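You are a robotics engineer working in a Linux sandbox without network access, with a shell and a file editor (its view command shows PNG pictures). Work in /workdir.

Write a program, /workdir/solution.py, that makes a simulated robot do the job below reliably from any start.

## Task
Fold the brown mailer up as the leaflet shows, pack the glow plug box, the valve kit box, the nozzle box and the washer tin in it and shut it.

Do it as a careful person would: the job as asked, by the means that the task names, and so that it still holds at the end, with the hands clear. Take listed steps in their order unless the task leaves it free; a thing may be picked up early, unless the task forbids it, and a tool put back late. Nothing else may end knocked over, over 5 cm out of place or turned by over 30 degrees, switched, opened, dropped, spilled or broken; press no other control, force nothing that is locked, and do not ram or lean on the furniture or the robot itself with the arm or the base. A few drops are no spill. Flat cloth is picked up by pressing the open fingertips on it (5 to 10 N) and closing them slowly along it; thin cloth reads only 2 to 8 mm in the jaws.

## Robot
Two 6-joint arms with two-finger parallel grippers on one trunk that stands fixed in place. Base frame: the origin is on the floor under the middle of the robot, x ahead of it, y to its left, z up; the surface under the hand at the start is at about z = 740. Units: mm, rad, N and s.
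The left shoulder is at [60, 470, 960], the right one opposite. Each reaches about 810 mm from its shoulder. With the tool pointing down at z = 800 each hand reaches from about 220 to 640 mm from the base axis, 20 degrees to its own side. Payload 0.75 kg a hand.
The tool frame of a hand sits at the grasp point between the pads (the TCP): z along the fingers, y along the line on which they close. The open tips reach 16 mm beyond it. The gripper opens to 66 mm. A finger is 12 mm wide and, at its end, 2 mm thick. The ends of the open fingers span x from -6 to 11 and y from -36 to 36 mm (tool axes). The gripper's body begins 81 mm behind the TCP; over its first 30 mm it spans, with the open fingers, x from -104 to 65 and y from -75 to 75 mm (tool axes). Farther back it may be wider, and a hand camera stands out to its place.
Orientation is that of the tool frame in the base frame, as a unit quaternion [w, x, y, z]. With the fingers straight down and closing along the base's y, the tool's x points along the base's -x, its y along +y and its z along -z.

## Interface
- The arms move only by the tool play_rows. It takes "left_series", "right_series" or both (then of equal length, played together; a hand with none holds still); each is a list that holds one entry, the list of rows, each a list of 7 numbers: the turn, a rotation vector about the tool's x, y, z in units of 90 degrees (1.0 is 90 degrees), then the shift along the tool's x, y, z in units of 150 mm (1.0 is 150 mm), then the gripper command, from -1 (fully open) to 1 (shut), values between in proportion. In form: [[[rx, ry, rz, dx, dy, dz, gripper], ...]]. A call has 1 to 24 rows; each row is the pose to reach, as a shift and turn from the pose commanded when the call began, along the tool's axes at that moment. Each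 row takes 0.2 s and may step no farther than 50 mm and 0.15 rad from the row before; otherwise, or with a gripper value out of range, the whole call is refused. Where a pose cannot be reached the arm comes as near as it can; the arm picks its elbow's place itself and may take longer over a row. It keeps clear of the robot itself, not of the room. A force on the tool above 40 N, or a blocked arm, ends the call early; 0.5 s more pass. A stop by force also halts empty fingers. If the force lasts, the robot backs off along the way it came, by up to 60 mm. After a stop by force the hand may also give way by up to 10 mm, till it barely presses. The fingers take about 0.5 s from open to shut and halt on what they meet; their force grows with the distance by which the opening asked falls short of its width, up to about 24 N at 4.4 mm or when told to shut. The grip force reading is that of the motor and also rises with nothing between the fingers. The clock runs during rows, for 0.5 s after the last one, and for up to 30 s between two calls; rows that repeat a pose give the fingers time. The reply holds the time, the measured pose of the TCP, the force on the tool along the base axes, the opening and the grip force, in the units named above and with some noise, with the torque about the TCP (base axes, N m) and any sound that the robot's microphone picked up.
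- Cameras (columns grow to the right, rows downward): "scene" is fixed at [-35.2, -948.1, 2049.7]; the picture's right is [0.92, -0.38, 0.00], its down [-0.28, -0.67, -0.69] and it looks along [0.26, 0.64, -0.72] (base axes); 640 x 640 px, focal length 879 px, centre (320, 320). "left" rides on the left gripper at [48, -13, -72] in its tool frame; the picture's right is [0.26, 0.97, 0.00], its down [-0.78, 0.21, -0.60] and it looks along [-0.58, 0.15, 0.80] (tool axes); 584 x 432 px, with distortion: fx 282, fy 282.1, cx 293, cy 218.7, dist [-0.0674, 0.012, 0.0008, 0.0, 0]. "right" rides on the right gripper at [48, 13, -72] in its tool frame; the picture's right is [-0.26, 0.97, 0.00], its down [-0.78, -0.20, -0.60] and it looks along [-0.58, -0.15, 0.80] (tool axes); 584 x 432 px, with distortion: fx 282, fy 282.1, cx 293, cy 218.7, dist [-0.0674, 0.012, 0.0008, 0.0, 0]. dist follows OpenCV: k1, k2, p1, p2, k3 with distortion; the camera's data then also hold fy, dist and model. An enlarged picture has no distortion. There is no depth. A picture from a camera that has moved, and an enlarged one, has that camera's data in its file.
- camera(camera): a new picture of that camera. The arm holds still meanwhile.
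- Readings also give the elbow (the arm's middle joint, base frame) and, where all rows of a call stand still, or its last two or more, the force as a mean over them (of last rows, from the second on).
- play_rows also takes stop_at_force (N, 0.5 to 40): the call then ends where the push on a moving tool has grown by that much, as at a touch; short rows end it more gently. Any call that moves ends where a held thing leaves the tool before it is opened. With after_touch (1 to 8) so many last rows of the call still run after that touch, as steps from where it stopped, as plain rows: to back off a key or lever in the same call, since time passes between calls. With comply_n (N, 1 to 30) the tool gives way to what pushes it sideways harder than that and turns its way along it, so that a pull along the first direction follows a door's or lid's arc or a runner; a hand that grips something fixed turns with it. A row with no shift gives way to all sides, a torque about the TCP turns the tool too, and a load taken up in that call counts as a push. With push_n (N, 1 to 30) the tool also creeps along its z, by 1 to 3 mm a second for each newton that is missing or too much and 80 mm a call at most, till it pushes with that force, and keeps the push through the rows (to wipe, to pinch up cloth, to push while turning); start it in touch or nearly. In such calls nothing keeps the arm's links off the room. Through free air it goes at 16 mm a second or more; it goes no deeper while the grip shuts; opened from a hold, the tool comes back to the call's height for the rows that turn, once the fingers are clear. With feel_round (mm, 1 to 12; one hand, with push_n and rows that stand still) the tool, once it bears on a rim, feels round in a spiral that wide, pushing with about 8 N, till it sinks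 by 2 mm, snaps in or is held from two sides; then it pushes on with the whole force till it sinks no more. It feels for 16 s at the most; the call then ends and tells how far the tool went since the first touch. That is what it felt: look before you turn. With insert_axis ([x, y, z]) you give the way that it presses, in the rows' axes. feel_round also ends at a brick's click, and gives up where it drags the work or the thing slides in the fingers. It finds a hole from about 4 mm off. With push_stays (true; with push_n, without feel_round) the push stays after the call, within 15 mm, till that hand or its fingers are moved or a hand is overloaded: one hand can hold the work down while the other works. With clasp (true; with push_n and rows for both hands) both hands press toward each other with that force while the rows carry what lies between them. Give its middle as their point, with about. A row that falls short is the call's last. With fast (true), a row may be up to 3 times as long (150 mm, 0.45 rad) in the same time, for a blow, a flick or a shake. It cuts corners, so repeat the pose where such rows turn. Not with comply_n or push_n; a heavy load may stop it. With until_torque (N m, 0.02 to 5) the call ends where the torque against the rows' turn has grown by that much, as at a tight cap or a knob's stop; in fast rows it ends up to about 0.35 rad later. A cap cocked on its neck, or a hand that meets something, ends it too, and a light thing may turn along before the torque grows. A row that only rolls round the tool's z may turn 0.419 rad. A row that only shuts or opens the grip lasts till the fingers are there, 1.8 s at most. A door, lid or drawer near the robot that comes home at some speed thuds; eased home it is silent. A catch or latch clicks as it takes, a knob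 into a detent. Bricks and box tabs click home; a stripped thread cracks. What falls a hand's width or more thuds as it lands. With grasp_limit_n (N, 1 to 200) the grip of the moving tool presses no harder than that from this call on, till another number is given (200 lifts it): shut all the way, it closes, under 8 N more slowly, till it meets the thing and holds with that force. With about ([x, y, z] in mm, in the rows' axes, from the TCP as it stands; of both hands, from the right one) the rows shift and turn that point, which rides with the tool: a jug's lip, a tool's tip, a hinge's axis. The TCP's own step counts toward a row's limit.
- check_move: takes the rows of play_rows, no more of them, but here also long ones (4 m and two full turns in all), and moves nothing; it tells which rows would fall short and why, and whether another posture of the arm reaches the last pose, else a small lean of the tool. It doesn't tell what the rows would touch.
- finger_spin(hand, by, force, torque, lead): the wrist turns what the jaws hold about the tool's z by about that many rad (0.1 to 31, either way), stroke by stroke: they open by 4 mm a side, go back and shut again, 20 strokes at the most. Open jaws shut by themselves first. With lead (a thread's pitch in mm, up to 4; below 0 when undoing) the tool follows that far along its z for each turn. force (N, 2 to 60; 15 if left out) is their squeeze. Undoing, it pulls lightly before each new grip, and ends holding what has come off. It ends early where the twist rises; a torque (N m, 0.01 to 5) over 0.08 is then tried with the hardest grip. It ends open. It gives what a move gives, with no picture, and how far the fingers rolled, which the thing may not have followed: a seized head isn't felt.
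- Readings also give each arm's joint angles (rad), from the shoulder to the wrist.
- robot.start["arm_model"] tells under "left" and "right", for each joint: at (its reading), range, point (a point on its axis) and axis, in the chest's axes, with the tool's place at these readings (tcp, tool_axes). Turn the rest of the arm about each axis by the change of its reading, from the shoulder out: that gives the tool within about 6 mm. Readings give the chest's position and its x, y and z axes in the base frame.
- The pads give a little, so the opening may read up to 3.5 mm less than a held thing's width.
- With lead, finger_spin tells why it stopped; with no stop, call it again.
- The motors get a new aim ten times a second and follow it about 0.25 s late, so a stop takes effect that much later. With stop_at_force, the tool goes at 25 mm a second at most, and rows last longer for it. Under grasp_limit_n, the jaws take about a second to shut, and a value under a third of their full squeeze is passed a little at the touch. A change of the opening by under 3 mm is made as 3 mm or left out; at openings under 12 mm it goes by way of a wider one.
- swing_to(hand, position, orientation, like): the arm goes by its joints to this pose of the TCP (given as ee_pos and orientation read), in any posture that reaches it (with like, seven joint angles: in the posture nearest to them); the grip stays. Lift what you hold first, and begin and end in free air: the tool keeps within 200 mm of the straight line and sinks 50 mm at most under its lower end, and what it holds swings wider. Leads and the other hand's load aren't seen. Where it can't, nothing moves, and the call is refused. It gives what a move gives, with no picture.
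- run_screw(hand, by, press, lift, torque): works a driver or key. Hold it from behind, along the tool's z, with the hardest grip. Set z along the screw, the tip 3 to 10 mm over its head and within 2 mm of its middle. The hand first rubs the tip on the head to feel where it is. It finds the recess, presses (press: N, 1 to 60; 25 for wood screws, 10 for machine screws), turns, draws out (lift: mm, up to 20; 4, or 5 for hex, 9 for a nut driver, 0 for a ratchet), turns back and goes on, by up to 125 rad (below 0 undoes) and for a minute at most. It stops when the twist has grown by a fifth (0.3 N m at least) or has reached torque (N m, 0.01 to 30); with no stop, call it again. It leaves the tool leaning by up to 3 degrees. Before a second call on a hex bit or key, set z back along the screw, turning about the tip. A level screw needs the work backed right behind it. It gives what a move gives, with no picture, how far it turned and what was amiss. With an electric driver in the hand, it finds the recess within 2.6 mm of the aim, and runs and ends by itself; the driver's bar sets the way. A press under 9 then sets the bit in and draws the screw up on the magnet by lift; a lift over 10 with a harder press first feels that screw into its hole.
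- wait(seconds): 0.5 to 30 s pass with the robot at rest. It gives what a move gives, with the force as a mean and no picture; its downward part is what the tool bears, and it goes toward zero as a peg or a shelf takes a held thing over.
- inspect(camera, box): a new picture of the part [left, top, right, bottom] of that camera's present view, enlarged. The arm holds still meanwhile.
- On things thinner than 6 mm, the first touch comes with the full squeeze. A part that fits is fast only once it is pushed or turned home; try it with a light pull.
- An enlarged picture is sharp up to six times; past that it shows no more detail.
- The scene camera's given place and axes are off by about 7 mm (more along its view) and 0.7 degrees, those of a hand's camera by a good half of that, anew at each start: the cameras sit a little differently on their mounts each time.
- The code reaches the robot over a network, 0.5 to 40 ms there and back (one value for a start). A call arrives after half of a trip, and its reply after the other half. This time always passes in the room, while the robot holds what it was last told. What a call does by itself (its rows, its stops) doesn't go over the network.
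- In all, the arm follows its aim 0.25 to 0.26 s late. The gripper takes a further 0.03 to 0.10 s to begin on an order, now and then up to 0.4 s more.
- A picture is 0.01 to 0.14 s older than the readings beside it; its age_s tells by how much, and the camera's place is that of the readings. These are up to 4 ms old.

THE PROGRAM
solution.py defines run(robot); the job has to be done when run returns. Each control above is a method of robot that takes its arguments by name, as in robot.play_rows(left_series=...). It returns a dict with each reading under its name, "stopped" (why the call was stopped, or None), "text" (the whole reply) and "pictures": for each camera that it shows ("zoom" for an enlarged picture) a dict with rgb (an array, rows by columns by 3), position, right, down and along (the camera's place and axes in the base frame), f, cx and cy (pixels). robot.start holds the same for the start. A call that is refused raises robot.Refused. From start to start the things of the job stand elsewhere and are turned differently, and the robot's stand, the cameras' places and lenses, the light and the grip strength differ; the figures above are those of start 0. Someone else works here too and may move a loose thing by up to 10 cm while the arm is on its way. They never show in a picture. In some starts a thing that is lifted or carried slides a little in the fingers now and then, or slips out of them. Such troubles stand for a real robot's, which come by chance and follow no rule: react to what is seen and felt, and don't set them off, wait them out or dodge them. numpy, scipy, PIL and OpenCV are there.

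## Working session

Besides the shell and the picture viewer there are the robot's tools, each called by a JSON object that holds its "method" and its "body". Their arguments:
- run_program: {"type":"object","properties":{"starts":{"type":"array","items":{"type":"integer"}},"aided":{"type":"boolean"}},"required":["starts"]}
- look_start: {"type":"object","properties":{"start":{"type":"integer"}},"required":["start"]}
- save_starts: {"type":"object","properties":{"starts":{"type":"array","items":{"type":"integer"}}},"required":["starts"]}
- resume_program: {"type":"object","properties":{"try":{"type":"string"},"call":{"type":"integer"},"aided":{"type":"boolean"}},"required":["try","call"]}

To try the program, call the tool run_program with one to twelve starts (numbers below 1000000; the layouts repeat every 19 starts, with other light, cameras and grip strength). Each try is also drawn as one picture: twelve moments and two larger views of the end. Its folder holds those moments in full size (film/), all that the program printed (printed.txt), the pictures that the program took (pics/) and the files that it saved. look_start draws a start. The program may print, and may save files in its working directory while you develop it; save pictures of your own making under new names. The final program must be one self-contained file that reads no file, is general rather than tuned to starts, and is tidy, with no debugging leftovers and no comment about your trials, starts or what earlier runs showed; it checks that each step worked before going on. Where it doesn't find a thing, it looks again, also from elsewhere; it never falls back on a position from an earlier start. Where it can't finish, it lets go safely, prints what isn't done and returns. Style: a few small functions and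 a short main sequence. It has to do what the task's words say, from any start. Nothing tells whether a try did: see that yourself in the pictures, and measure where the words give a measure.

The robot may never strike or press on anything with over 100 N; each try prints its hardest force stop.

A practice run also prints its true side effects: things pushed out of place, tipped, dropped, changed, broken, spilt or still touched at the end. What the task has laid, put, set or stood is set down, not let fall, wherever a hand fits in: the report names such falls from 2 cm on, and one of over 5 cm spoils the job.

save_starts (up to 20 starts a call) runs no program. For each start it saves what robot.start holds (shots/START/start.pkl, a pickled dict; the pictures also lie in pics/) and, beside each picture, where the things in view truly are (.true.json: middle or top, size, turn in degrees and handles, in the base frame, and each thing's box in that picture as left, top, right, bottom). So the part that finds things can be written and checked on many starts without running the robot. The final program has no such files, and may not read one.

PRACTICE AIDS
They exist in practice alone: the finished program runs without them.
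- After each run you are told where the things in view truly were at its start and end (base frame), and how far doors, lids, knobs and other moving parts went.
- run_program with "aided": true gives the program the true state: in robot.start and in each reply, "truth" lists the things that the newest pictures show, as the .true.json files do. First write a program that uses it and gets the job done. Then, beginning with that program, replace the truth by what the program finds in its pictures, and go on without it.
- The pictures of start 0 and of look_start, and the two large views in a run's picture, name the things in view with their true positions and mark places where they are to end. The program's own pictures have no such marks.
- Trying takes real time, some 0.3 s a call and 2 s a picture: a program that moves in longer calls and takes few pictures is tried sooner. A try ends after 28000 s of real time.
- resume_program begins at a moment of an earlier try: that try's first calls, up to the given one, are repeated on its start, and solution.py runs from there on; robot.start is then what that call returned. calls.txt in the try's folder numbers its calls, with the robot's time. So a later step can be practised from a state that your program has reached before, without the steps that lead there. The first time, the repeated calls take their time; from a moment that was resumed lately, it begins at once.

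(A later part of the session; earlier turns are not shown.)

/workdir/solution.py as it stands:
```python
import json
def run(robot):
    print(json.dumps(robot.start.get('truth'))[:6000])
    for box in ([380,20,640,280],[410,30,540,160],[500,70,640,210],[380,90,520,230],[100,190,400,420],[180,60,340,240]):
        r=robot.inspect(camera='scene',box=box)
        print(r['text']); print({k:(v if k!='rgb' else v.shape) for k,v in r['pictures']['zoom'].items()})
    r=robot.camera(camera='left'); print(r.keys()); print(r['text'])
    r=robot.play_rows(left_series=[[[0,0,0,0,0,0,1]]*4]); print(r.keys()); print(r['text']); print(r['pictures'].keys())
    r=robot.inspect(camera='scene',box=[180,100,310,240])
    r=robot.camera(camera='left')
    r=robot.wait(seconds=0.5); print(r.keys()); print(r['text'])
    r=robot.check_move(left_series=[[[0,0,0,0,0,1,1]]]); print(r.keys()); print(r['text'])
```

View /workdir/pics/rect.png

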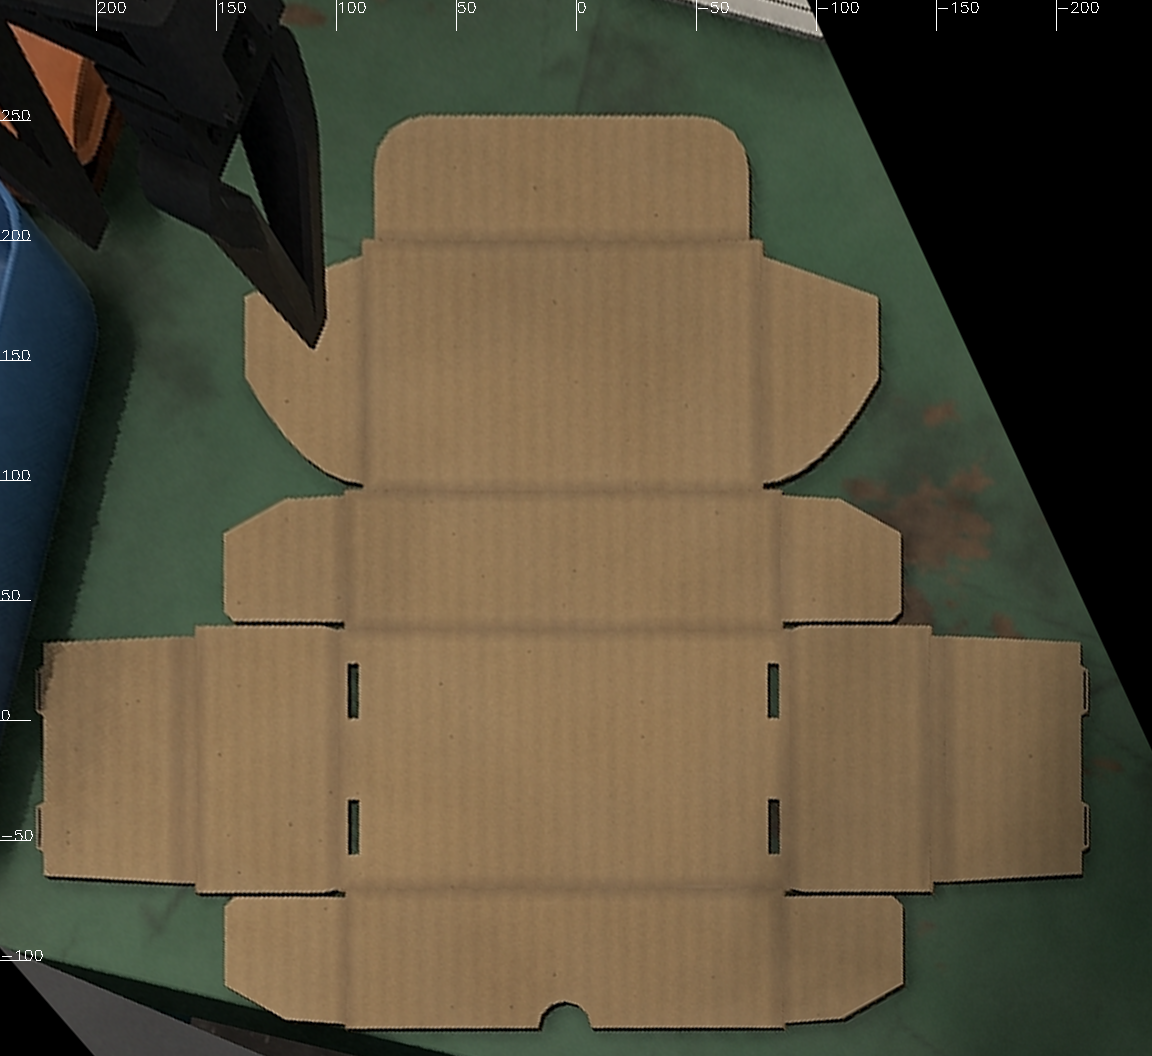

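```bash
mkdir -p /workdir/dev; cd /workdir/dev; cat > lib0.py <<'EOF'
import json, pickle
import numpy as np, cv2
from scipy.spatial.transform import Rotation as Rot
np.set_printoptions(precision=1, suppress=True, linewidth=200)
def rot(axis, deg):
    a = np.asarray(axis, float); return Rot.from_rotvec(a/np.linalg.norm(a)*np.radians(deg)).as_matrix()
def Rz(d): return rot([0,0,1], d)
def Ry(d): return rot([0,1,0], d)
def Rx(d): return rot([1,0,0], d)
DOWN = np.diag([-1., 1., -1.])
def q2R(q): return Rot.from_quat([q[1], q[2], q[3], q[0]]).as_matrix()
def R2q(R):
    x, y, z, w = Rot.from_matrix(R).as_quat(); return [float(w), float(x), float(y), float(z)]
def rv(R): return Rot.from_matrix(R).as_rotvec()
V = lambda *a: np.array(a, float)
class Rig:
    def __init__(s, robot):
        s.robot = robot; s.last = robot.start
        s.cmd = {}; s.g = {}
        for h in ('left', 'right'):
            s.cmd[h] = s.meas(h); s.g[h] = s.last[h+'_opening'] if s.last[h+'_finger_force'] < 5 else 0
        s.truth = {}
        s.upd(robot.start)
    def upd(s, r):
        if 'clock' in r: s.last = r
        for t in r.get('truth', []) or []: s.truth[t['name'].replace('brown mailer ', '')] = t
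        return r
    def meas(s, h): return np.array(s.last[h+'_ee_pos'], float), q2R(s.last[h+'_orientation'])
    def path(s, h, way, step, astep):
        p, R = s.cmd[h]; g = s.g[h]; out = []
        for w in way:
            p1 = p if w[0] is None else np.asarray(w[0], float); R1 = R if w[1] is None else w[1]
            g1 = g if len(w) < 3 or w[2] is None else w[2]
            d = rv(R.T@R1); n = int(max(1, np.ceil(np.linalg.norm(p1-p)/step), np.ceil(np.linalg.norm(d)/astep)))
            for i in range(1, n+1):
                out.append((p+(p1-p)*i/n, R@Rot.from_rotvec(d*i/n).as_matrix(), g+(g1-g)*i/n))
            p, R, g = p1, R1, g1
        return out
    def go(s, left=None, right=None, step=30, astep=0.12, hold=0, **kw):
        P = {h: s.path(h, w, step, astep) for h, w in (('left', left), ('right', right)) if w is not None}
        n = max(len(v) for v in P.values())+hold
        for h in P: P[h] += [P[h][-1]]*(n-len(P[h]))
        for k in range(0, n, 24):
            args = {}
            for h in P:
                p0, R0 = s.cmd[h]
                args[h+'_series'] = [[[*map(float, rv(R0.T@R)/(np.pi/2)), *map(float, R0.T@(p-p0)/150), float(np.clip(1-g/33., -1, 1))] for p, R, g in P[h][k:k+24]]]
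            r = s.upd(s.robot.play_rows(**args, **kw))
            for h in P:
                p, R, g = P[h][k:k+24][-1]; s.cmd[h] = (p, R); s.g[h] = g
            if r['stopped']:
                print('STOP', r['stopped'])
                for h in P: s.cmd[h] = s.meas(h)
                break
            extra = [l for l in r['text'].split('\n') if not l.startswith(('left_', 'right_', 'chest', 'clock', 'left joints', 'right joints'))]
            if extra: print('  TXT', extra)
        return r
    def swing(s, h, p, R, **kw):
        r = s.upd(s.robot.swing_to(hand=h, position=[float(x) for x in p], orientation=R2q(R), **kw)); s.cmd[h] = (np.array(p, float), R); return r
    def show(s, h, tag=''):
        p, R = s.meas(h); pc, Rc = s.cmd[h]
        print(tag, h[0], 't', s.last['clock'], 'p', p, 'p-cmd', p-pc, 'ang', np.degrees(rv(R@Rc.T)), 'F', np.array(s.last.get(h+'_mean force', s.last[h+'_wrist_force'])), 'op', s.last[h+'_opening'], s.last[h+'_finger_force'])
    def zoom(s, P, size, cam='scene'):
        c = s.scene if hasattr(s, 'scene') else None
        if c is None: c = s.scene = s.robot.start['pictures'].get('scene') or s.robot.camera(camera='scene')['pictures']['scene']
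        d = np.asarray(P, float)-c['position']; z = d@c['along']
        u, v = c['cx']+c['f']*(d@c['right'])/z, c['cy']+c['f']*(d@c['down'])/z; w = size/2*c['f']/z
        u = np.clip(u, w, 640-w); v = np.clip(v, w, 640-w)
        return s.upd(s.robot.inspect(camera='scene', box=[int(u-w), int(v-w), int(u+w), int(v+w)]))
    def angles(s, r):
        print('   ', {t['name'].replace('brown mailer ', ''): t['now'] for t in r.get('truth', []) if 'now' in t}, [(t['centre'], t['yaw'], t['tilt']) for t in r.get('truth', []) if t['name'] == 'brown mailer'])
EOF
cat > e1.py <<'EOF'
def run(robot):
    g = Rig(robot)
    sc = robot.start['pictures']['scene']; print(sc['position'], sc['along'])
    g.show('left'); g.show('right')
    g.go(right=[(V(300,-550,1000), DOWN)])
    P = V(372, 60, 900)
    look = P-sc['position']; look /= np.linalg.norm(look)
    # tool axis square to the view
    x = np.cross(look, [0,0,1.]); x /= np.linalg.norm(x)
    az = np.degrees(np.arctan2(look[1], look[0])); print('az', az, look)
    for spin in (0, 90):
        R0 = Rz(az-90+spin)@DOWN
        z = np.cross(look, x); z *= -np.sign(z[2])
        R = rot(np.cross([0,0,-1.], z), np.degrees(np.arccos(-z[2])))@R0
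        try:
            g.swing('left', P, R)
        except robot.Refused as e:
            print(e); continue
        g.show('left', 'spin%d' % spin)
        print(g.meas('left')[1].round(3).tolist())
        g.zoom(P-R[:,2]*50, 220)
        g.go(left=[(None, None, 0)], hold=2)
        g.zoom(P-R[:,2]*50, 220)
        g.zoom(P-R[:,2]*10, 90)
        g.go(left=[(None, None, 66)], hold=2)
    g.swing('left', V(372, 10, 900), DOWN); g.show('left', 'sw')
    for d in ([20,0,0],[-20,0,0],[0,20,0],[0,-20,0],[0,0,-20],[0,0,20],[3,0,0],[3,0,0],[3,0,0],[-3,0,0],[-3,0,0],[-3,0,0]):
        g.go(left=[(g.cmd['left'][0]+d, None)], hold=2); g.show('left', str(d))
    robot.camera(camera='left')
    g.go(left=[(V(372,10,790), None, 0)], hold=2); g.show('left')
    for z in range(775, 720, -5):
        g.go(left=[(V(372,10,z), None, 0)], hold=2); g.show('left', str(z))
    g.zoom(V(372,10,760), 120)
    robot.camera(camera='left')
    for z in range(730, 790, 10):
        g.go(left=[(V(372,10,z), None, 0)], hold=2); g.show('left', str(z))
EOF
cat > mk.sh <<'EOF'
#!/bin/bash
cd /workdir/dev; cat "$@" > /workdir/solution.py
EOF
chmod +x mk.sh; ./mk.sh lib0.py e1.py
cat > mont.py <<'EOF'
import sys,glob,cv2,numpy as np,os
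# usage: mont.py run_dir|last pattern cols cell [from to]
d=sys.argv[1]
if d=='last': d=sorted(glob.glob('/workdir/runs/*'))[-1]
elif not os.path.isdir(d): d=glob.glob('/workdir/runs/'+d+'*')[0]
fs=sorted(glob.glob(d+'/pics/'+sys.argv[2]+'.png')); fs=[f for f in fs if '/000_' not in f]
cols=int(sys.argv[3]); cell=int(sys.argv[4])
if len(sys.argv)>5:
    if ',' in sys.argv[5]: fs=[fs[int(i)] for i in sys.argv[5].split(',') if i]
    else: fs=fs[int(sys.argv[5]):(int(sys.argv[6]) if len(sys.argv)>6 else None)]
ims=[]
for f in fs:
    im=cv2.imread(f); s=cell/max(im.shape[:2]); im=cv2.resize(im,None,fx=s,fy=s,interpolation=cv2.INTER_AREA)
    g=float(os.environ.get('GAMMA',0.75)); im=(255*(im/255.)**g).astype('u1')
    o=np.zeros((cell,cell,3),'u1'); o[:im.shape[0],:im.shape[1]]=im[:cell,:cell]; cv2.putText(o,os.path.basename(f)[:-4],(3,14),0,.45,(0,255,255)); ims.append(o)
while len(ims)%cols: ims.append(ims[0]*0)
cv2.imwrite('/workdir/pics/m.png',np.vstack([np.hstack(ims[i:i+cols]) for i in range(0,len(ims),cols)])); print(len(fs),d)
EOF
```

```text
(no output)
```

{"method": "run_program", "body": {"starts": [5], "aided": true}}

```text
start 5: the program ran to its end; ended at 47 s after 47 calls; force stops 1, the hardest at 40 N; side effects: none; picture: runs/003_start5/film.png
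truly, at the start (base frame, mm): brown mailer middle [372.0, 10.0, 741.0], turned -89.0 degrees; glow plug box middle [288.0, -296.0, 762.0], turned 87.0 degrees; brown mailer inside top [376.0, 10.0, 743.0], turned -89.0 degrees; valve kit box middle [348.0, -333.0, 761.0], turned 87.0 degrees; nozzle box middle [462.0, -354.0, 762.0], turned 81.0 degrees; washer tin middle [422.0, -269.0, 761.0], turned 84.0 degrees; brown mailer front wall middle [290.0, 8.0, 741.0], turned to 0.0 degrees (shut 90.0, open 0.0); brown mailer right front ear middle [293.0, -105.0, 741.0], turned to -0.0 degrees (shut 90.0, open 0.0); spares board middle [379.0, -306.0, 746.0], turned 84.0 degrees; blue cloth middle [291.0, -491.0, 758.0], its own corners [[414.0, -477.0, 751.0], [360.0, -548.0, 741.0], [197.0, -462.0, 741.0], [310.0, -402.0, 748.0]], 26% lying open; brown mailer right outer wall middle [375.0, -113.0, 741.0], turned to -0.0 degrees (shut 90.0, open 0.0); brown mailer left front ear middle [289.0, 122.0, 741.0], turned to -0.0 degrees (shut 90.0, open 0.0); brown mailer right wall top middle [375.0, -145.0, 741.0], turned to 0.0 degrees (shut 90.0, open 0.0); brown mailer left outer wall middle [370.0, 132.0, 741.0], turned to -0.0 degrees (shut 90.0, open 0.0); brown mailer back wall middle [456.0, 11.0, 741.0], turned to -0.0 degrees (shut 90.0, open 0.0); brown mailer right inner wall middle [376.0, -177.0, 741.0], turned to 0.0 degrees (shut 90.0, open 0.0)
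truly, at the end (base frame, mm): brown mailer middle [374.0, 8.0, 742.0], turned -89.0 degrees; glow plug box middle [288.0, -296.0, 762.0], turned 87.0 degrees; brown mailer inside top [378.0, 8.0, 743.0], turned -89.0 degrees; valve kit box middle [348.0, -333.0, 761.0], turned 87.0 degrees; nozzle box middle [462.0, -354.0, 762.0], turned 81.0 degrees; washer tin middle [422.0, -269.0, 761.0], turned 84.0 degrees; brown mailer front wall middle [291.0, 7.0, 742.0], turned to 0.0 degrees (shut 90.0, open 0.0); brown mailer back wall middle [457.0, 9.0, 742.0], turned to -0.0 degrees (shut 90.0, open 0.0); brown mailer left outer wall middle [372.0, 131.0, 742.0], turned to 0.1 degrees (shut 90.0, open 0.0); brown mailer right outer wall middle [375.0, -114.0, 742.0], turned to 0.0 degrees (shut 90.0, open 0.0); brown mailer left front ear middle [291.0, 121.0, 742.0], turned to 0.0 degrees (shut 90.0, open 0.0); brown mailer right front ear middle [293.0, -106.0, 742.0], turned to 0.0 degrees (shut 90.0, open 0.0); brown mailer left back ear middle [454.0, 123.0, 742.0], turned to 0.0 degrees (shut 90.0, open 0.0); brown mailer right back ear middle [457.0, -104.0, 742.0], turned to 0.0 degrees (shut 90.0, open 0.0); brown mailer left wall top middle [372.0, 163.0, 742.0], turned to 0.0 degrees (shut 90.0, open 0.0); brown mailer right wall top middle [376.0, -146.0, 742.0], turned to -0.0 degrees (shut 90.0, open 0.0)
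truly, parts that move: brown mailer front wall turns from 90 (shut) to 0 (open) degrees: 0 at the start, 0 to 0 on the way, 0 at the end; brown mailer right front ear turns from 90 (shut) to 0 (open) degrees: -0 at the start, -0 to -0 on the way, 0 at the end; brown mailer right outer wall turns from 90 (shut) to 0 (open) degrees: -0 at the start, -0 to -0 on the way, 0 at the end; brown mailer left front ear turns from 90 (shut) to 0 (open) degrees: -0 at the start, -0 to -0 on the way, 0 at the end; brown mailer right wall top turns from 90 (shut) to 0 (open) degrees: 0 at the start, 0 to 0 on the way, -0 at the end; brown mailer left outer wall turns from 90 (shut) to 0 (open) degrees: -0 at the start, -0 to 0.1 on the way, 0.1 at the end; brown mailer back wall turns from 90 (shut) to 0 (open) degrees: -0 at the start, -0 to -0 on the way, -0 at the end; brown mailer right inner wall turns from 90 (shut) to 0 (open) degrees: 0 at the start, 0 to 0 on the way, 0 at the end
] p-cmd [  0.    4.3 -18.7] ang [ 1.8  1.1 -0.2] F [  8.8 -12.2  -0.1] op 66.0 0.1
 l t 28.4 p [372.8  12.7 785.6] p-cmd [ 0.8  2.7 -4.4] ang [ 0.6  0.3 -0.2] F [ 1.4 -1.6  2.2] op 0.0 22.6
775 l t 29.5 p [372.8  12.6 769.3] p-cmd [ 0.8  2.6 -5.7] ang [ 0.6  0.3 -0.2] F [ 1.2 -1.1  2.6] op 0.0 22.6
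770 l t 30.6 p [372.6  13.1 764.4] p-cmd [ 0.6  3.1 -5.6] ang [ 0.6  0.3 -0.2] F [ 1.3 -1.4  2.3] op 0.0 23.4
765 l t 31.7 p [372.5  13.1 759.2] p-cmd [ 0.5  3.1 -5.8] ang [ 0.6  0.3 -0.2] F [ 1.7 -1.4  2.5] op 0.0 23.3
760 l t 32.8 p [372.5  13.1 756.8] p-cmd [ 0.5  3.1 -3.2] ang [ 0.5  0.3 -0.2] F [ 0.4 -0.2  6. ] op 0.0 23.0
755 l t 34.0 p [372.7  12.8 756.8] p-cmd [0.7 2.8 1.8] ang [ 0.5  0.2 -0.2] F [-1.5  2.7 11.9] op 0.0 23.4
750 l t 35.1 p [373.   12.6 757. ] p-cmd [1.  2.6 7. ] ang [ 0.5  0.1 -0.2] F [-6.9 10.9 18.3] op 0.0 22.4
745 l t 36.2 p [373.9  10.9 756.8] p-cmd [ 1.9  0.9 11.8] ang [-0.1 -0.1 -0.2] F [-6.4  9.8 22.1] op 0.0 22.4
740 l t 37.3 p [374.5  10.2 756.8] p-cmd [ 2.5  0.2 16.8] ang [-0.5 -0.3 -0.2] F [-8.3 13.2 25.4] op 0.0 23.4
735 l t 38.4 p [375.6   8.5 756.8] p-cmd [ 3.6 -1.5 21.8] ang [-0.7 -0.5 -0.1] F [-9.9 15.1 29.1] op 0.0 22.8
730 l t 39.5 p [376.3   6.8 756.7] p-cmd [ 4.3 -3.2 26.7] ang [-1.1 -0.7 -0.1] F [-10.6  16.9  31.9] op 0.0 23.3
STOP stopped in row 3 (left hand): the force on the tool passed its limit at 40 N (the readings are from after the stop); the commanded pose is now the measured one
725 l t 40.4 p [376.9   3.1 756.9] p-cmd [0. 0. 0.] ang [0. 0. 0.] F [-11.6  19.4  37.3] op 0.0 0.0
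  TXT ['stops so far: 1, the hardest at 40 N']
730 l t 41.6 p [377.1   2.6 756.7] p-cmd [ 5.1 -7.4 26.7] ang [-1.6 -0.9  0.1] F [-0.5  0.1 20.5] op 0.9 2.3
  TXT ['stops so far: 1, the hardest at 40 N']
740 l t 42.7 p [376.9   2.9 756.7] p-cmd [ 4.9 -7.1 16.7] ang [-1.5 -0.9  0.1] F [ 3.5 -5.3 12.1] op 0.0 0.4
  TXT ['stops so far: 1, the hardest at 40 N']
750 l t 43.8 p [375.3   5.6 756.7] p-cmd [ 3.3 -4.4  6.7] ang [-1.  -0.6  0.1] F [  6.8 -10.    3. ] op 0.0 0.1
  TXT ['stops so far: 1, the hardest at 40 N']
760 l t 44.9 p [372.4  10.1 756.9] p-cmd [ 0.4  0.1 -3.1] ang [ 0.2  0.2 -0. ] F [  7.2 -10.8  -2.2] op 0.0 0.0
  TXT ['stops so far: 1, the hardest at 40 N']
770 l t 46.0 p [371.   12.1 761.6] p-cmd [-1.   2.1 -8.4] ang [ 0.8  0.6 -0. ] F [  7.8 -12.1  -4.8] op 0.0 0.0
  TXT ['stops so far: 1, the hardest at 40 N']
780 l t 47.1 p [370.9  12.4 771.1] p-cmd [-1.1  2.4 -8.9] ang [ 0.8  0.6 -0. ] F [  8.2 -12.2  -4.5] op 0.0 0.0
```

```bash
cd /workdir; head -36 runs/003_start5/printed.txt; GAMMA=0.5 python3 dev/mont.py last '*zoom' 3 480 0 6
```

```text
[  80.9 -453.5 1593.8] [ 0.3  0.4 -0.8]
 l t 0.0 p [287.4 -10.6 996. ] p-cmd [0. 0. 0.] ang [0. 0. 0.] F [-0.3  0.4 -0.6] op 66.0 0.1
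 r t 0.0 p [ 378.7 -401.  1013.6] p-cmd [0. 0. 0.] ang [0. 0. 0.] F [ 0.  -0.8 -0.6] op 66.0 0.1
az 60.45136522093345 [ 0.3  0.6 -0.8]
spin0 l t 3.5 p [369.   61.8 881.5] p-cmd [ -3.    1.8 -18.5] ang [ 1.8  1.8 -0.5] F [ 8.7 -6.3 -2.5] op 66.0 0.0
[[-0.865, 0.301, -0.402], [0.5, 0.585, -0.639], [0.043, -0.754, -0.656]]
spin90 l t 8.5 p [368.4  61.7 882. ] p-cmd [ -3.6   1.7 -18. ] ang [ 1.2  1.  -0.7] F [ 8.6 -5.1 -3.7] op 65.7 0.0
[[-0.313, -0.864, -0.395], [-0.576, 0.503, -0.645], [0.756, 0.026, -0.655]]
sw l t 13.3 p [370.4  14.4 889.4] p-cmd [ -1.6   4.4 -10.6] ang [1.1 1.  0.3] F [-9.3 13.7 -1.8] op 66.0 0.1
[20, 0, 0] l t 14.4 p [387.7  13.1 888.9] p-cmd [ -4.3   3.1 -11.1] ang [1.1 0.9 0.1] F [-10.2  13.3  -1.3] op 66.0 0.2
[-20, 0, 0] l t 15.6 p [368.9  12.3 877.7] p-cmd [ -3.1   2.3 -22.3] ang [ 2.1  1.4 -0.5] F [ 10.8 -15.   -0.6] op 66.0 0.1
[0, 20, 0] l t 16.7 p [367.4  31.8 879.2] p-cmd [ -4.6   1.8 -20.8] ang [2.1 1.3 0.1] F [  8.8 -13.3  -0.6] op 66.0 0.0
[0, -20, 0] l t 17.8 p [370.2  14.5 888.7] p-cmd [ -1.8   4.5 -11.3] ang [ 1.3  0.8 -0.3] F [-8.1 12.3 -1. ] op 66.0 0.1
[0, 0, -20] l t 18.9 p [372.   11.8 874.6] p-cmd [ 0.   1.8 -5.4] ang [ 0.6  0.5 -0.3] F [ 1.2 -1.3  3.2] op 66.0 0.1
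[0, 0, 20] l t 20.0 p [369.4  15.4 880.5] p-cmd [ -2.6   5.4 -19.5] ang [ 1.9  1.3 -0.3] F [-4.4  7.5 -2.2] op 66.0 0.0
[3, 0, 0] l t 21.1 p [370.8  13.3 886.2] p-cmd [ -4.2   3.3 -13.8] ang [ 1.5  1.  -0.3] F [-6.6  9.5 -2.3] op 66.0 0.1
[3, 0, 0] l t 22.2 p [372.5  11.4 889.4] p-cmd [ -5.5   1.4 -10.6] ang [ 1.3  0.8 -0.2] F [-9.4 13.4 -1.3] op 66.0 0.0
[3, 0, 0] l t 23.3 p [375.5  12.5 889.5] p-cmd [ -5.5   2.5 -10.5] ang [ 1.3  0.8 -0.1] F [-9.2 12.  -0.8] op 66.0 0.2
[-3, 0, 0] l t 24.4 p [375.9  12.1 889.4] p-cmd [ -2.1   2.1 -10.6] ang [ 1.1  0.7 -0.1] F [ 1.5 -2.3  1.6] op 66.0 0.1
[-3, 0, 0] l t 25.6 p [374.7  13.8 885.1] p-cmd [ -0.3   3.8 -14.9] ang [ 1.5  1.  -0.1] F [ 7.  -9.7  0.9] op 66.0 0.0
[-3, 0, 0] l t 26.7 p [372.   14.3 881.3] p-cmd [  0.    4.3 -18.7] ang [ 1.8  1.1 -0.2] F [  8.8 -12.2  -0.1] op 66.0 0.1
 l t 28.4 p [372.8  12.7 785.6] p-cmd [ 0.8  2.7 -4.4] ang [ 0.6  0.3 -0.2] F [ 1.4 -1.6  2.2] op 0.0 22.6
775 l t 29.5 p [372.8  12.6 769.3] p-cmd [ 0.8  2.6 -5.7] ang [ 0.6  0.3 -0.2] F [ 1.2 -1.1  2.6] op 0.0 22.6
770 l t 30.6 p [372.6  13.1 764.4] p-cmd [ 0.6  3.1 -5.6] ang [ 0.6  0.3 -0.2] F [ 1.3 -1.4  2.3] op 0.0 23.4
765 l t 31.7 p [372.5  13.1 759.2] p-cmd [ 0.5  3.1 -5.8] ang [ 0.6  0.3 -0.2] F [ 1.7 -1.4  2.5] op 0.0 23.3
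760 l t 32.8 p [372.5  13.1 756.8] p-cmd [ 0.5  3.1 -3.2] ang [ 0.5  0.3 -0.2] F [ 0.4 -0.2  6. ] op 0.0 23.0
755 l t 34.0 p [372.7  12.8 756.8] p-cmd [0.7 2.8 1.8] ang [ 0.5  0.2 -0.2] F [-1.5  2.7 11.9] op 0.0 23.4
750 l t 35.1 p [373.   12.6 757. ] p-cmd [1.  2.6 7. ] ang [ 0.5  0.1 -0.2] F [-6.9 10.9 18.3] op 0.0 22.4
745 l t 36.2 p [373.9  10.9 756.8] p-cmd [ 1.9  0.9 11.8] ang [-0.1 -0.1 -0.2] F [-6.4  9.8 22.1] op 0.0 22.4
740 l t 37.3 p [374.5  10.2 756.8] p-cmd [ 2.5  0.2 16.8] ang [-0.5 -0.3 -0.2] F [-8.3 13.2 25.4] op 0.0 23.4
735 l t 38.4 p [375.6   8.5 756.8] p-cmd [ 3.6 -1.5 21.8] ang [-0.7 -0.5 -0.1] F [-9.9 15.1 29.1] op 0.0 22.8
730 l t 39.5 p [376.3   6.8 756.7] p-cmd [ 4.3 -3.2 26.7] ang [-1.1 -0.7 -0.1] F [-10.6  16.9  31.9] op 0.0 23.3
STOP stopped in row 3 (left hand): the force on the tool passed its limit at 40 N (the readings are from after the stop); the commanded pose is now the measured one
725 l t 40.4 p [376.9   3.1 756.9] p-cmd [0. 0. 0.] ang [0. 0. 0.] F [-11.6  19.4  37.3] op 0.0 0.0
  TXT ['stops so far: 1, the hardest at 40 N']
730 l t 41.6 p [377.1   2.6 756.7] p-cmd [ 5.1 -7.4 26.7] ang [-1.6 -0.9  0.1] F [-0.5  0.1 20.5] op 0.9 2.3
6 /workdir/runs/003_start5
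```

View /workdir/pics/m.png

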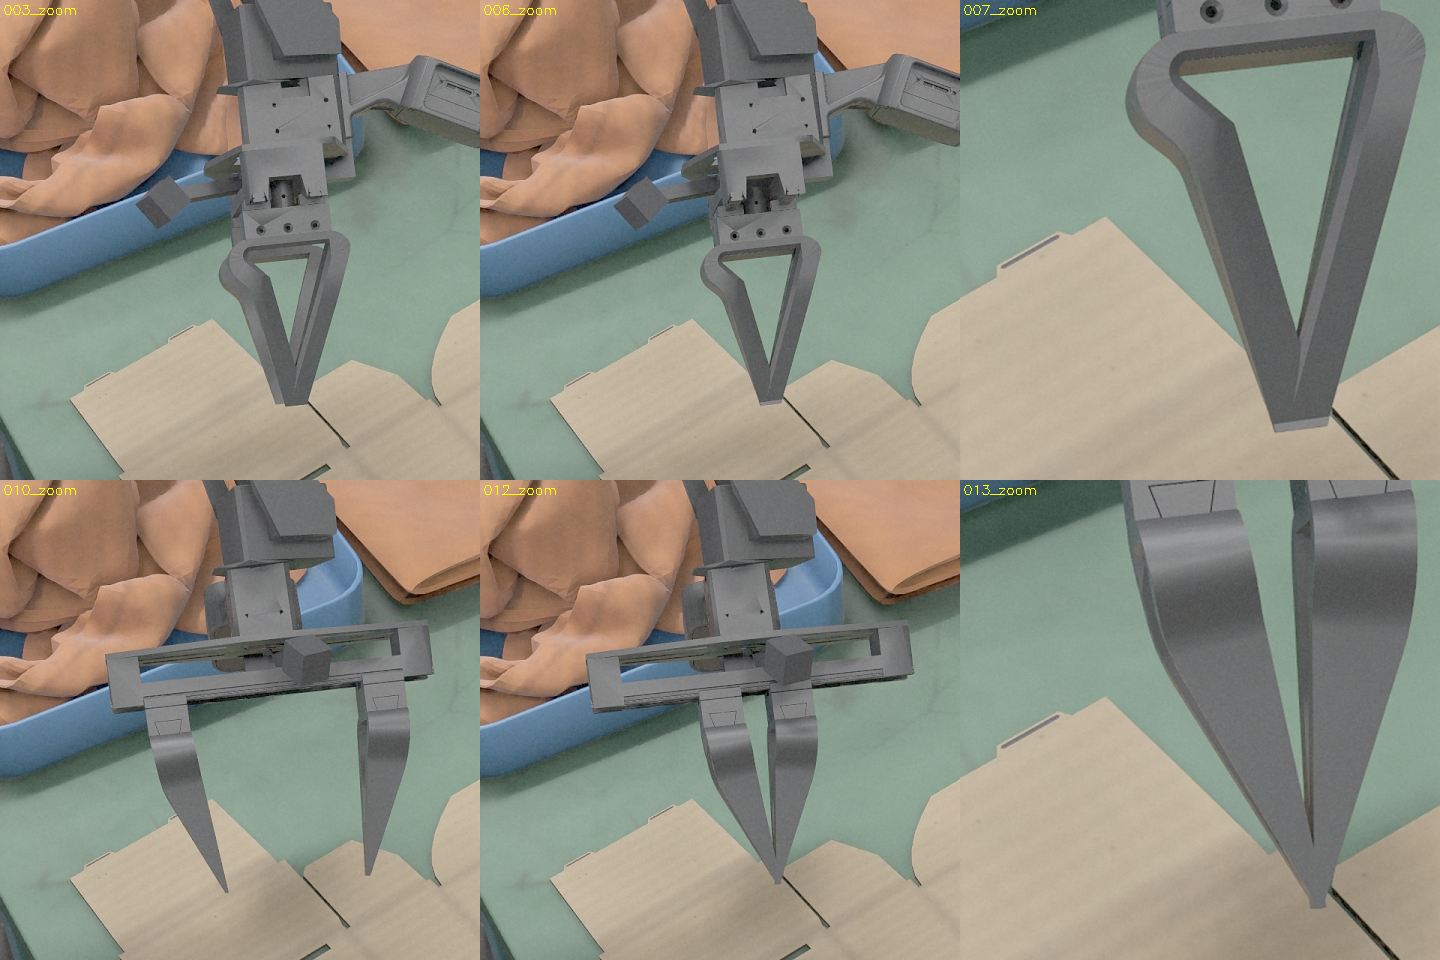

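```bash
cd /workdir/dev; cat > kin0.py <<'EOF'
class Kin:
    def __init__(s, m, chest):
        k = [0, 1, 3, 4, 5, 6]
        s.q0 = np.array(m['at'])[k]; s.lim = np.array(m['range'])[k]
        s.pt = np.array(m['point'])[k]+chest; s.ax = np.array(m['axis'], float)[k]; s.ax /= np.linalg.norm(s.ax, axis=1)[:, None]
        s.p0 = np.array(m['tcp'])+chest; s.R0 = Rot.from_matrix(np.array(m['tool_axes']).T).as_matrix()
    def fk(s, q, jac=False):
        R = np.eye(3); t = np.zeros(3); A = []; P = []
        E = Rot.from_rotvec(s.ax*(q-s.q0)[:, None]).as_matrix()
        for i in range(6):
            A.append(R@s.ax[i]); P.append(R@s.pt[i]+t)
            t = t+R@(s.pt[i]-E[i]@s.pt[i]); R = R@E[i]
        p = R@s.p0+t
        if not jac: return p, R@s.R0
        A = np.array(A); P = np.array(P)
        return p, R@s.R0, np.vstack([np.cross(A, p-P).T, A.T]), A, P
    def ik(s, p, R, q):
        q = q.copy()
        for it in range(60):
            p1, R1, J, _, _ = s.fk(q, True)
            e = np.r_[p-p1, 200*rv(R@R1.T)]; J = J*np.r_[1, 1, 1, 200, 200, 200][:, None]
            if np.linalg.norm(e) < .02: break
            d = J.T@np.linalg.solve(J@J.T+4*np.eye(6), e); d *= min(1, .3/np.abs(d).max())
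            q = np.clip(q+d, s.lim[:, 0], s.lim[:, 1])
        return q, np.linalg.norm(e)
def joints(r, h): return np.array(r[h+'_joint angles'])[[0, 1, 3, 4, 5, 6]]
EOF
cat > e2.py <<'EOF'
def run(robot):
    g = Rig(robot); rng = np.random.default_rng(1); log = []
    M = np.array(g.truth['brown mailer']['centre'])
    K = {h: Kin(robot.start['arm_model'][h], np.array(robot.start['chest position'])) for h in ('left', 'right')}
    for h, o, sg in (('left', 'right', 1), ('right', 'left', -1)):
        g.swing(o, V(300, -sg*520, 1050), DOWN)
        g.swing(h, M+[-30, 0, 200], DOWN)
        n = 0
        while n < 36:
            tilt = rng.uniform(0, 55); az = rng.uniform(-100, 60)*sg*1.0
            R = Rz(az)@Ry(-tilt)@Rz(-az+rng.uniform(-100, 60)*sg)@DOWN
            look = R@V(-.58, .15*sg, .8)
            if look[2] > -.45: continue
            p = M+[rng.uniform(0, 60), rng.uniform(-40, 40), 0]-look*rng.uniform(110, 220)
            if p[2] < 850 or p[0] < 230: continue
            q = joints(g.last, h); ok = True
            for pp, RR, _ in g.path(h, [(p, R)], 30, .12):
                q, e = K[h].ik(pp, RR, q); ok &= e < .1 and abs(q[4]) > .35
            if not ok: continue
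            P = g.path(h, [(p, R)], 30, .12)
            r = g.go(**{h: [(p, R)]}, hold=2); n += 1
            pic = robot.camera(camera=h)['pictures'][h]
            log.append(dict(h=h, cmd=g.cmd[h], path=P, r={k: v for k, v in r.items() if k not in ('pictures', 'truth')}, pic=pic))
            for k in range(2):
                p = p+rng.normal(size=3)*8; R = Rot.from_rotvec(rng.normal(size=3)*.04).as_matrix()@R
                P = g.path(h, [(p, R)], 30, .12)
                r = g.go(**{h: [(p, R)]}, hold=2)
                log.append(dict(h=h, cmd=g.cmd[h], path=P, r={k: v for k, v in r.items() if k not in ('pictures', 'truth')}, pic=None))
    pickle.dump(dict(log=log, start={k: v for k, v in robot.start.items()}), open('log.pkl', 'wb'))
EOF
./mk.sh lib0.py kin0.py e2.py
```

```text
(no output)
```

{"method": "run_program", "body": {"starts": [5], "aided": true}}

```text
start 5: the program ran to its end; ended at 393 s after 293 calls; force stops 0; side effects: none; picture: runs/004_start5/film.png
truly, at the start (base frame, mm): brown mailer middle [372.0, 10.0, 741.0], turned -89.0 degrees; glow plug box middle [288.0, -296.0, 762.0], turned 87.0 degrees; brown mailer inside top [376.0, 10.0, 743.0], turned -89.0 degrees; valve kit box middle [348.0, -333.0, 761.0], turned 87.0 degrees; nozzle box middle [462.0, -354.0, 762.0], turned 81.0 degrees; washer tin middle [422.0, -269.0, 761.0], turned 84.0 degrees; brown mailer front wall middle [290.0, 8.0, 741.0], turned to 0.0 degrees (shut 90.0, open 0.0); brown mailer right front ear middle [293.0, -105.0, 741.0], turned to -0.0 degrees (shut 90.0, open 0.0); spares board middle [379.0, -306.0, 746.0], turned 84.0 degrees; blue cloth middle [291.0, -491.0, 758.0], its own corners [[414.0, -477.0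, 751.0], [360.0, -548.0, 741.0], [197.0, -462.0, 741.0], [310.0, -402.0, 748.0]], 26% lying open; brown mailer right outer wall middle [375.0, -113.0, 741.0], turned to -0.0 degrees (shut 90.0, open 0.0); brown mailer left front ear middle [289.0, 122.0, 741.0], turned to -0.0 degrees (shut 90.0, open 0.0); brown mailer right wall top middle [375.0, -145.0, 741.0], turned to 0.0 degrees (shut 90.0, open 0.0); brown mailer left outer wall middle [370.0, 132.0, 741.0], turned to -0.0 degrees (shut 90.0, open 0.0); brown mailer back wall middle [456.0, 11.0, 741.0], turned to -0.0 degrees (shut 90.0, open 0.0); brown mailer right inner wall middle [376.0, -177.0, 741.0], turned to 0.0 degrees (shut 90.0, open 0.0)
truly, at the end (base frame, mm): brown mailer middle [372.0, 10.0, 741.0], turned -89.0 degrees; glow plug box middle [288.0, -296.0, 762.0], turned 87.0 degrees; brown mailer inside top [376.0, 10.0, 743.0], turned -89.0 degrees; valve kit box middle [348.0, -333.0, 761.0], turned 87.0 degrees; nozzle box middle [462.0, -354.0, 762.0], turned 81.0 degrees; washer tin middle [422.0, -269.0, 761.0], turned 84.0 degrees; brown mailer front wall middle [290.0, 8.0, 741.0], turned to 0.0 degrees (shut 90.0, open 0.0); brown mailer right front ear middle [293.0, -105.0, 741.0], turned to -0.0 degrees (shut 90.0, open 0.0); brown mailer right outer wall middle [375.0, -113.0, 741.0], turned to -0.0 degrees (shut 90.0, open 0.0); brown mailer back wall middle [456.0, 11.0, 741.0], turned to -0.0 degrees (shut 90.0, open 0.0); brown mailer left front ear middle [289.0, 122.0, 741.0], turned to -0.0 degrees (shut 90.0, open 0.0); brown mailer left outer wall middle [370.0, 132.0, 741.0], turned to -0.0 degrees (shut 90.0, open 0.0); brown mailer right wall top middle [375.0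, -145.0, 741.0], turned to 0.0 degrees (shut 90.0, open 0.0); brown mailer right back ear middle [456.0, -102.0, 741.0], turned to 0.0 degrees (shut 90.0, open 0.0); brown mailer left wall top middle [370.0, 165.0, 741.0], turned to 0.0 degrees (shut 90.0, open 0.0); brown mailer right inner wall middle [376.0, -177.0, 741.0], turned to 0.0 degrees (shut 90.0, open 0.0)
truly, parts that move: brown mailer front wall turns from 90 (shut) to 0 (open) degrees: 0 at the start, 0 to 0 on the way, 0 at the end; brown mailer right front ear turns from 90 (shut) to 0 (open) degrees: -0 at the start, -0 to -0 on the way, -0 at the end; brown mailer right outer wall turns from 90 (shut) to 0 (open) degrees: -0 at the start, -0 to -0 on the way, -0 at the end; brown mailer left front ear turns from 90 (shut) to 0 (open) degrees: -0 at the start, -0 to -0 on the way, -0 at the end; brown mailer right wall top turns from 90 (shut) to 0 (open) degrees: 0 at the start, 0 to 0 on the way, 0 at the end; brown mailer left outer wall turns from 90 (shut) to 0 (open) degrees: -0 at the start, -0 to -0 on the way, -0 at the end; brown mailer back wall turns from 90 (shut) to 0 (open) degrees: -0 at the start, -0 to -0 on the way, -0 at the end; brown mailer right inner wall turns from 90 (shut) to 0 (open) degrees: 0 at the start, 0 to 0 on the way, 0 at the end
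  TXT ['left hand out of reach, approached as far as the arm can: row 1 (row 1: joint 2 at its end (1 is at the shoulder); short by 5.0 mm and 0.017 rad)']
  TXT ["right hand out of reach, approached as far as the arm can: row 2 (row 2: the arm would meet the robot's body; short by 5.0 mm and 0.087 rad)"]
  TXT ["right hand out of reach, approached as far as the arm can: row 1 (row 1: the arm would meet the robot's body; short by 16.0 mm and 0.087 rad)"]
  TXT ['right hand out of reach, approached as far as the arm can: row 1 (row 1: the arm is stretched; short by 20.0 mm and 0.035 rad)']
```

```bash
cd /workdir/dev; cat > a2.py <<'EOF'
exec(open('lib0.py').read()); exec(open('kin0.py').read())
import matplotlib
EOF
python3 -c "import matplotlib" ; cat > a2.py <<'EOF'
exec(open('lib0.py').read()); exec(open('kin0.py').read())
np.set_printoptions(precision=2)
D=pickle.load(open('/workdir/runs/004_start5/log.pkl','rb')); st=D['start']
for h in ('left','right'):
    K=Kin(st['arm_model'][h],np.array(st['chest position']))
    E=[];rows=[];qp=None
    for l in D['log']:
        if l['h']!=h: continue
        r=l['r']; q=joints(r,h); p,R,J,A,P=K.fk(q,True)
        E.append(np.r_[p-r[h+'_ee_pos'],np.degrees(rv(R@q2R(r[h+'_orientation']).T))])
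        qc,e=K.ik(*l['cmd'],q)
        if len(l['path'])>1: qb,_=K.ik(*l['path'][-2][:2],qc)
        else: qb=qp
        qp=qc
        tau=J.T@np.r_[r[h+'_mean force'],np.array(r[h+'_torque'])*1000]/1000
        if 'out of reach' in r['text']: continue
        # gravity lever arms (m)
        lever=[np.cross(A[i],p-P[i])[2]/1000 for i in range(6)]
        rows.append((q-qc,qc-qb,tau,lever,q))
    E=np.array(E); print(h,'fk-vs-read',E.mean(0),E.std(0))
    dq,mv,tau,lev,Q=[np.array(x) for x in zip(*rows)]
    for j in range(6):
        A=np.c_[np.ones(len(dq)),tau[:,j],lev[:,j]]
        c=np.linalg.lstsq(A,dq[:,j]*1000,rcond=None)[0]
        big=np.abs(mv[:,j])>.03
        B=np.c_[np.ones(len(dq)),np.sign(mv[:,j]),lev[:,j]][big]
        c2=np.linalg.lstsq(B,dq[big,j]*1000,rcond=None)[0]
        print(j,'dq mrad rng',np.percentile(dq[:,j]*1000,[0,10,50,90,100]),'~[1,tau,lever]',c,'res %.2f'%np.std(dq[:,j]*1000-A@c),'~[1,sgn,lever]',c2,'res %.2f'%np.std(dq[big,j]*1000-B@c2),big.sum())
EOF
python3 a2.py; GAMMA=1 python3 mont.py last '*left' 4 290 0 8
```

```text
8 /workdir/runs/004_start5Traceback (most recent call last):
  File "<string>", line 1, in <module>
    import matplotlib
ModuleNotFoundError: No module named 'matplotlib'
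Traceback (most recent call last):
  File "/workdir/dev/a2.py", line 15, in <module>
    tau=J.T@np.r_[r[h+'_mean force'],np.array(r[h+'_torque'])*1000]/1000
                  ~^^^^^^^^^^^^^^^^^
KeyError: 'left_mean force'
```

View /workdir/pics/m.png

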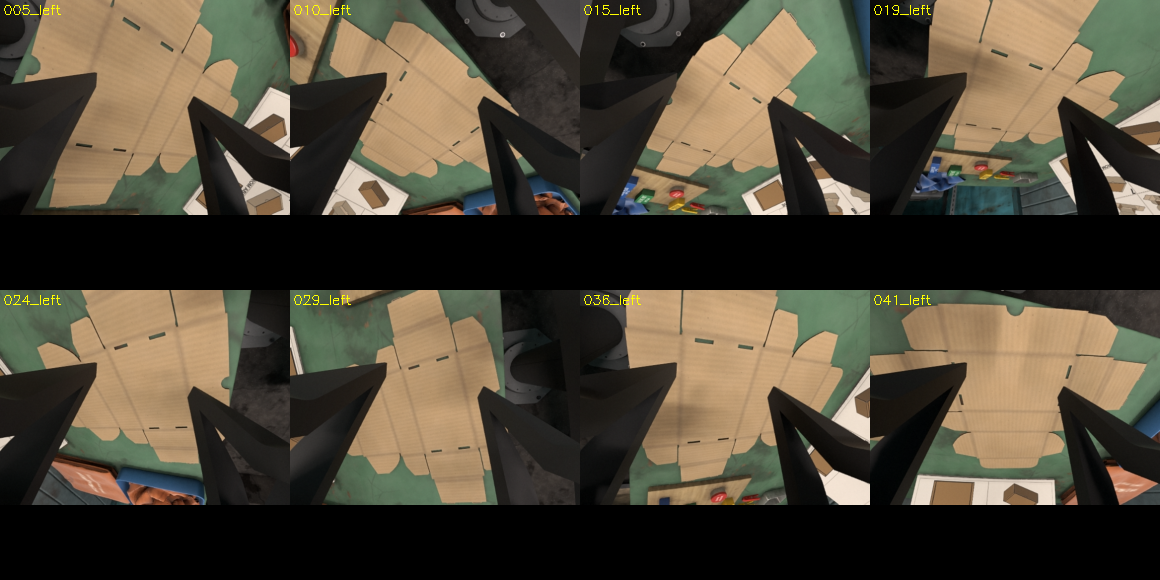

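```bash
cd /workdir/dev; sed -i "s/r\[h+'_mean force'\]/r.get(h+'_mean force',r[h+'_wrist_force'])/" a2.py; python3 a2.py
```

```text
left fk-vs-read [-0.05 -0.23 -0.06  0.01 -0.   -0.  ] [0.28 0.26 0.34 0.06 0.06 0.06]
0 dq mrad rng [-14.99  -8.76  -1.82   5.39   8.38] ~[1,tau,lever] [-1.47  1.97  0.  ] res 5.48 ~[1,sgn,lever] [-0.41 -1.68  0.  ] res 4.37 23
1 dq mrad rng [-12.1    2.15  19.98  35.04  43.19] ~[1,tau,lever] [18.36 -4.72 -4.06] res 11.80 ~[1,sgn,lever] [  1.94 -14.24 -31.05] res 7.31 38
2 dq mrad rng [-9.49 -2.5  15.04 37.96 62.66] ~[1,tau,lever] [  0.7    2.7  -49.27] res 13.19 ~[1,sgn,lever] [  7.89 -10.27 -30.07] res 13.42 69
3 dq mrad rng [-9.8  -3.06  1.74 16.88 22.68] ~[1,tau,lever] [  3.57  -4.46 -57.28] res 7.48 ~[1,sgn,lever] [  3.17  -1.8  -55.71] res 7.20 59
4 dq mrad rng [-26.32 -11.53   0.     6.4   15.33] ~[1,tau,lever] [ -2.17  -0.61 -31.79] res 7.10 ~[1,sgn,lever] [-2.61 -3.83 -8.96] res 7.06 64
5 dq mrad rng [-25.94 -17.84  -1.82   8.93  18.62] ~[1,tau,lever] [   -2.62    61.02 68449.98] res 7.81 ~[1,sgn,lever] [   -2.68    -7.46 36270.38] res 7.36 77
right fk-vs-read [-0.1  -0.21 -0.14 -0.01  0.02  0.01] [0.28 0.29 0.37 0.06 0.07 0.06]
0 dq mrad rng [-128.27 -116.78 -101.54  -81.49  -12.66] ~[1,tau,lever] [-99.46   8.96   0.  ] res 15.69 ~[1,sgn,lever] [-104.3     5.38    0.  ] res 7.67 13
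1 dq mrad rng [-207.38  -65.11  -14.13   66.59  102.79] ~[1,tau,lever] [ 23.67 -11.44  60.47] res 54.55 ~[1,sgn,lever] [ 38.01 -16.71 116.1 ] res 58.85 47
2 dq mrad rng [-41.91 -20.55 103.47 158.59 349.8 ] ~[1,tau,lever] [227.16   6.18 505.46] res 75.43 ~[1,sgn,lever] [250.91 -25.51 539.9 ] res 73.97 74
3 dq mrad rng [  0.46 145.17 175.4  302.11 511.09] ~[1,tau,lever] [195.17  38.4  604.4 ] res 71.69 ~[1,sgn,lever] [197.15 -26.93 980.58] res 78.51 54
4 dq mrad rng [-188.35 -116.42  -53.94   23.79   83.43] ~[1,tau,lever] [ -52.24   -1.15 -313.65] res 55.55 ~[1,sgn,lever] [ -53.63  -14.8  -319.92] res 54.23 75
5 dq mrad rng [-432.59 -278.24 -134.89  -67.28   74.89] ~[1,tau,lever] [   -114.44      63.93 3318202.72] res 72.36 ~[1,sgn,lever] [   -117.58      -1.96 3475080.66] res 75.70 81
```

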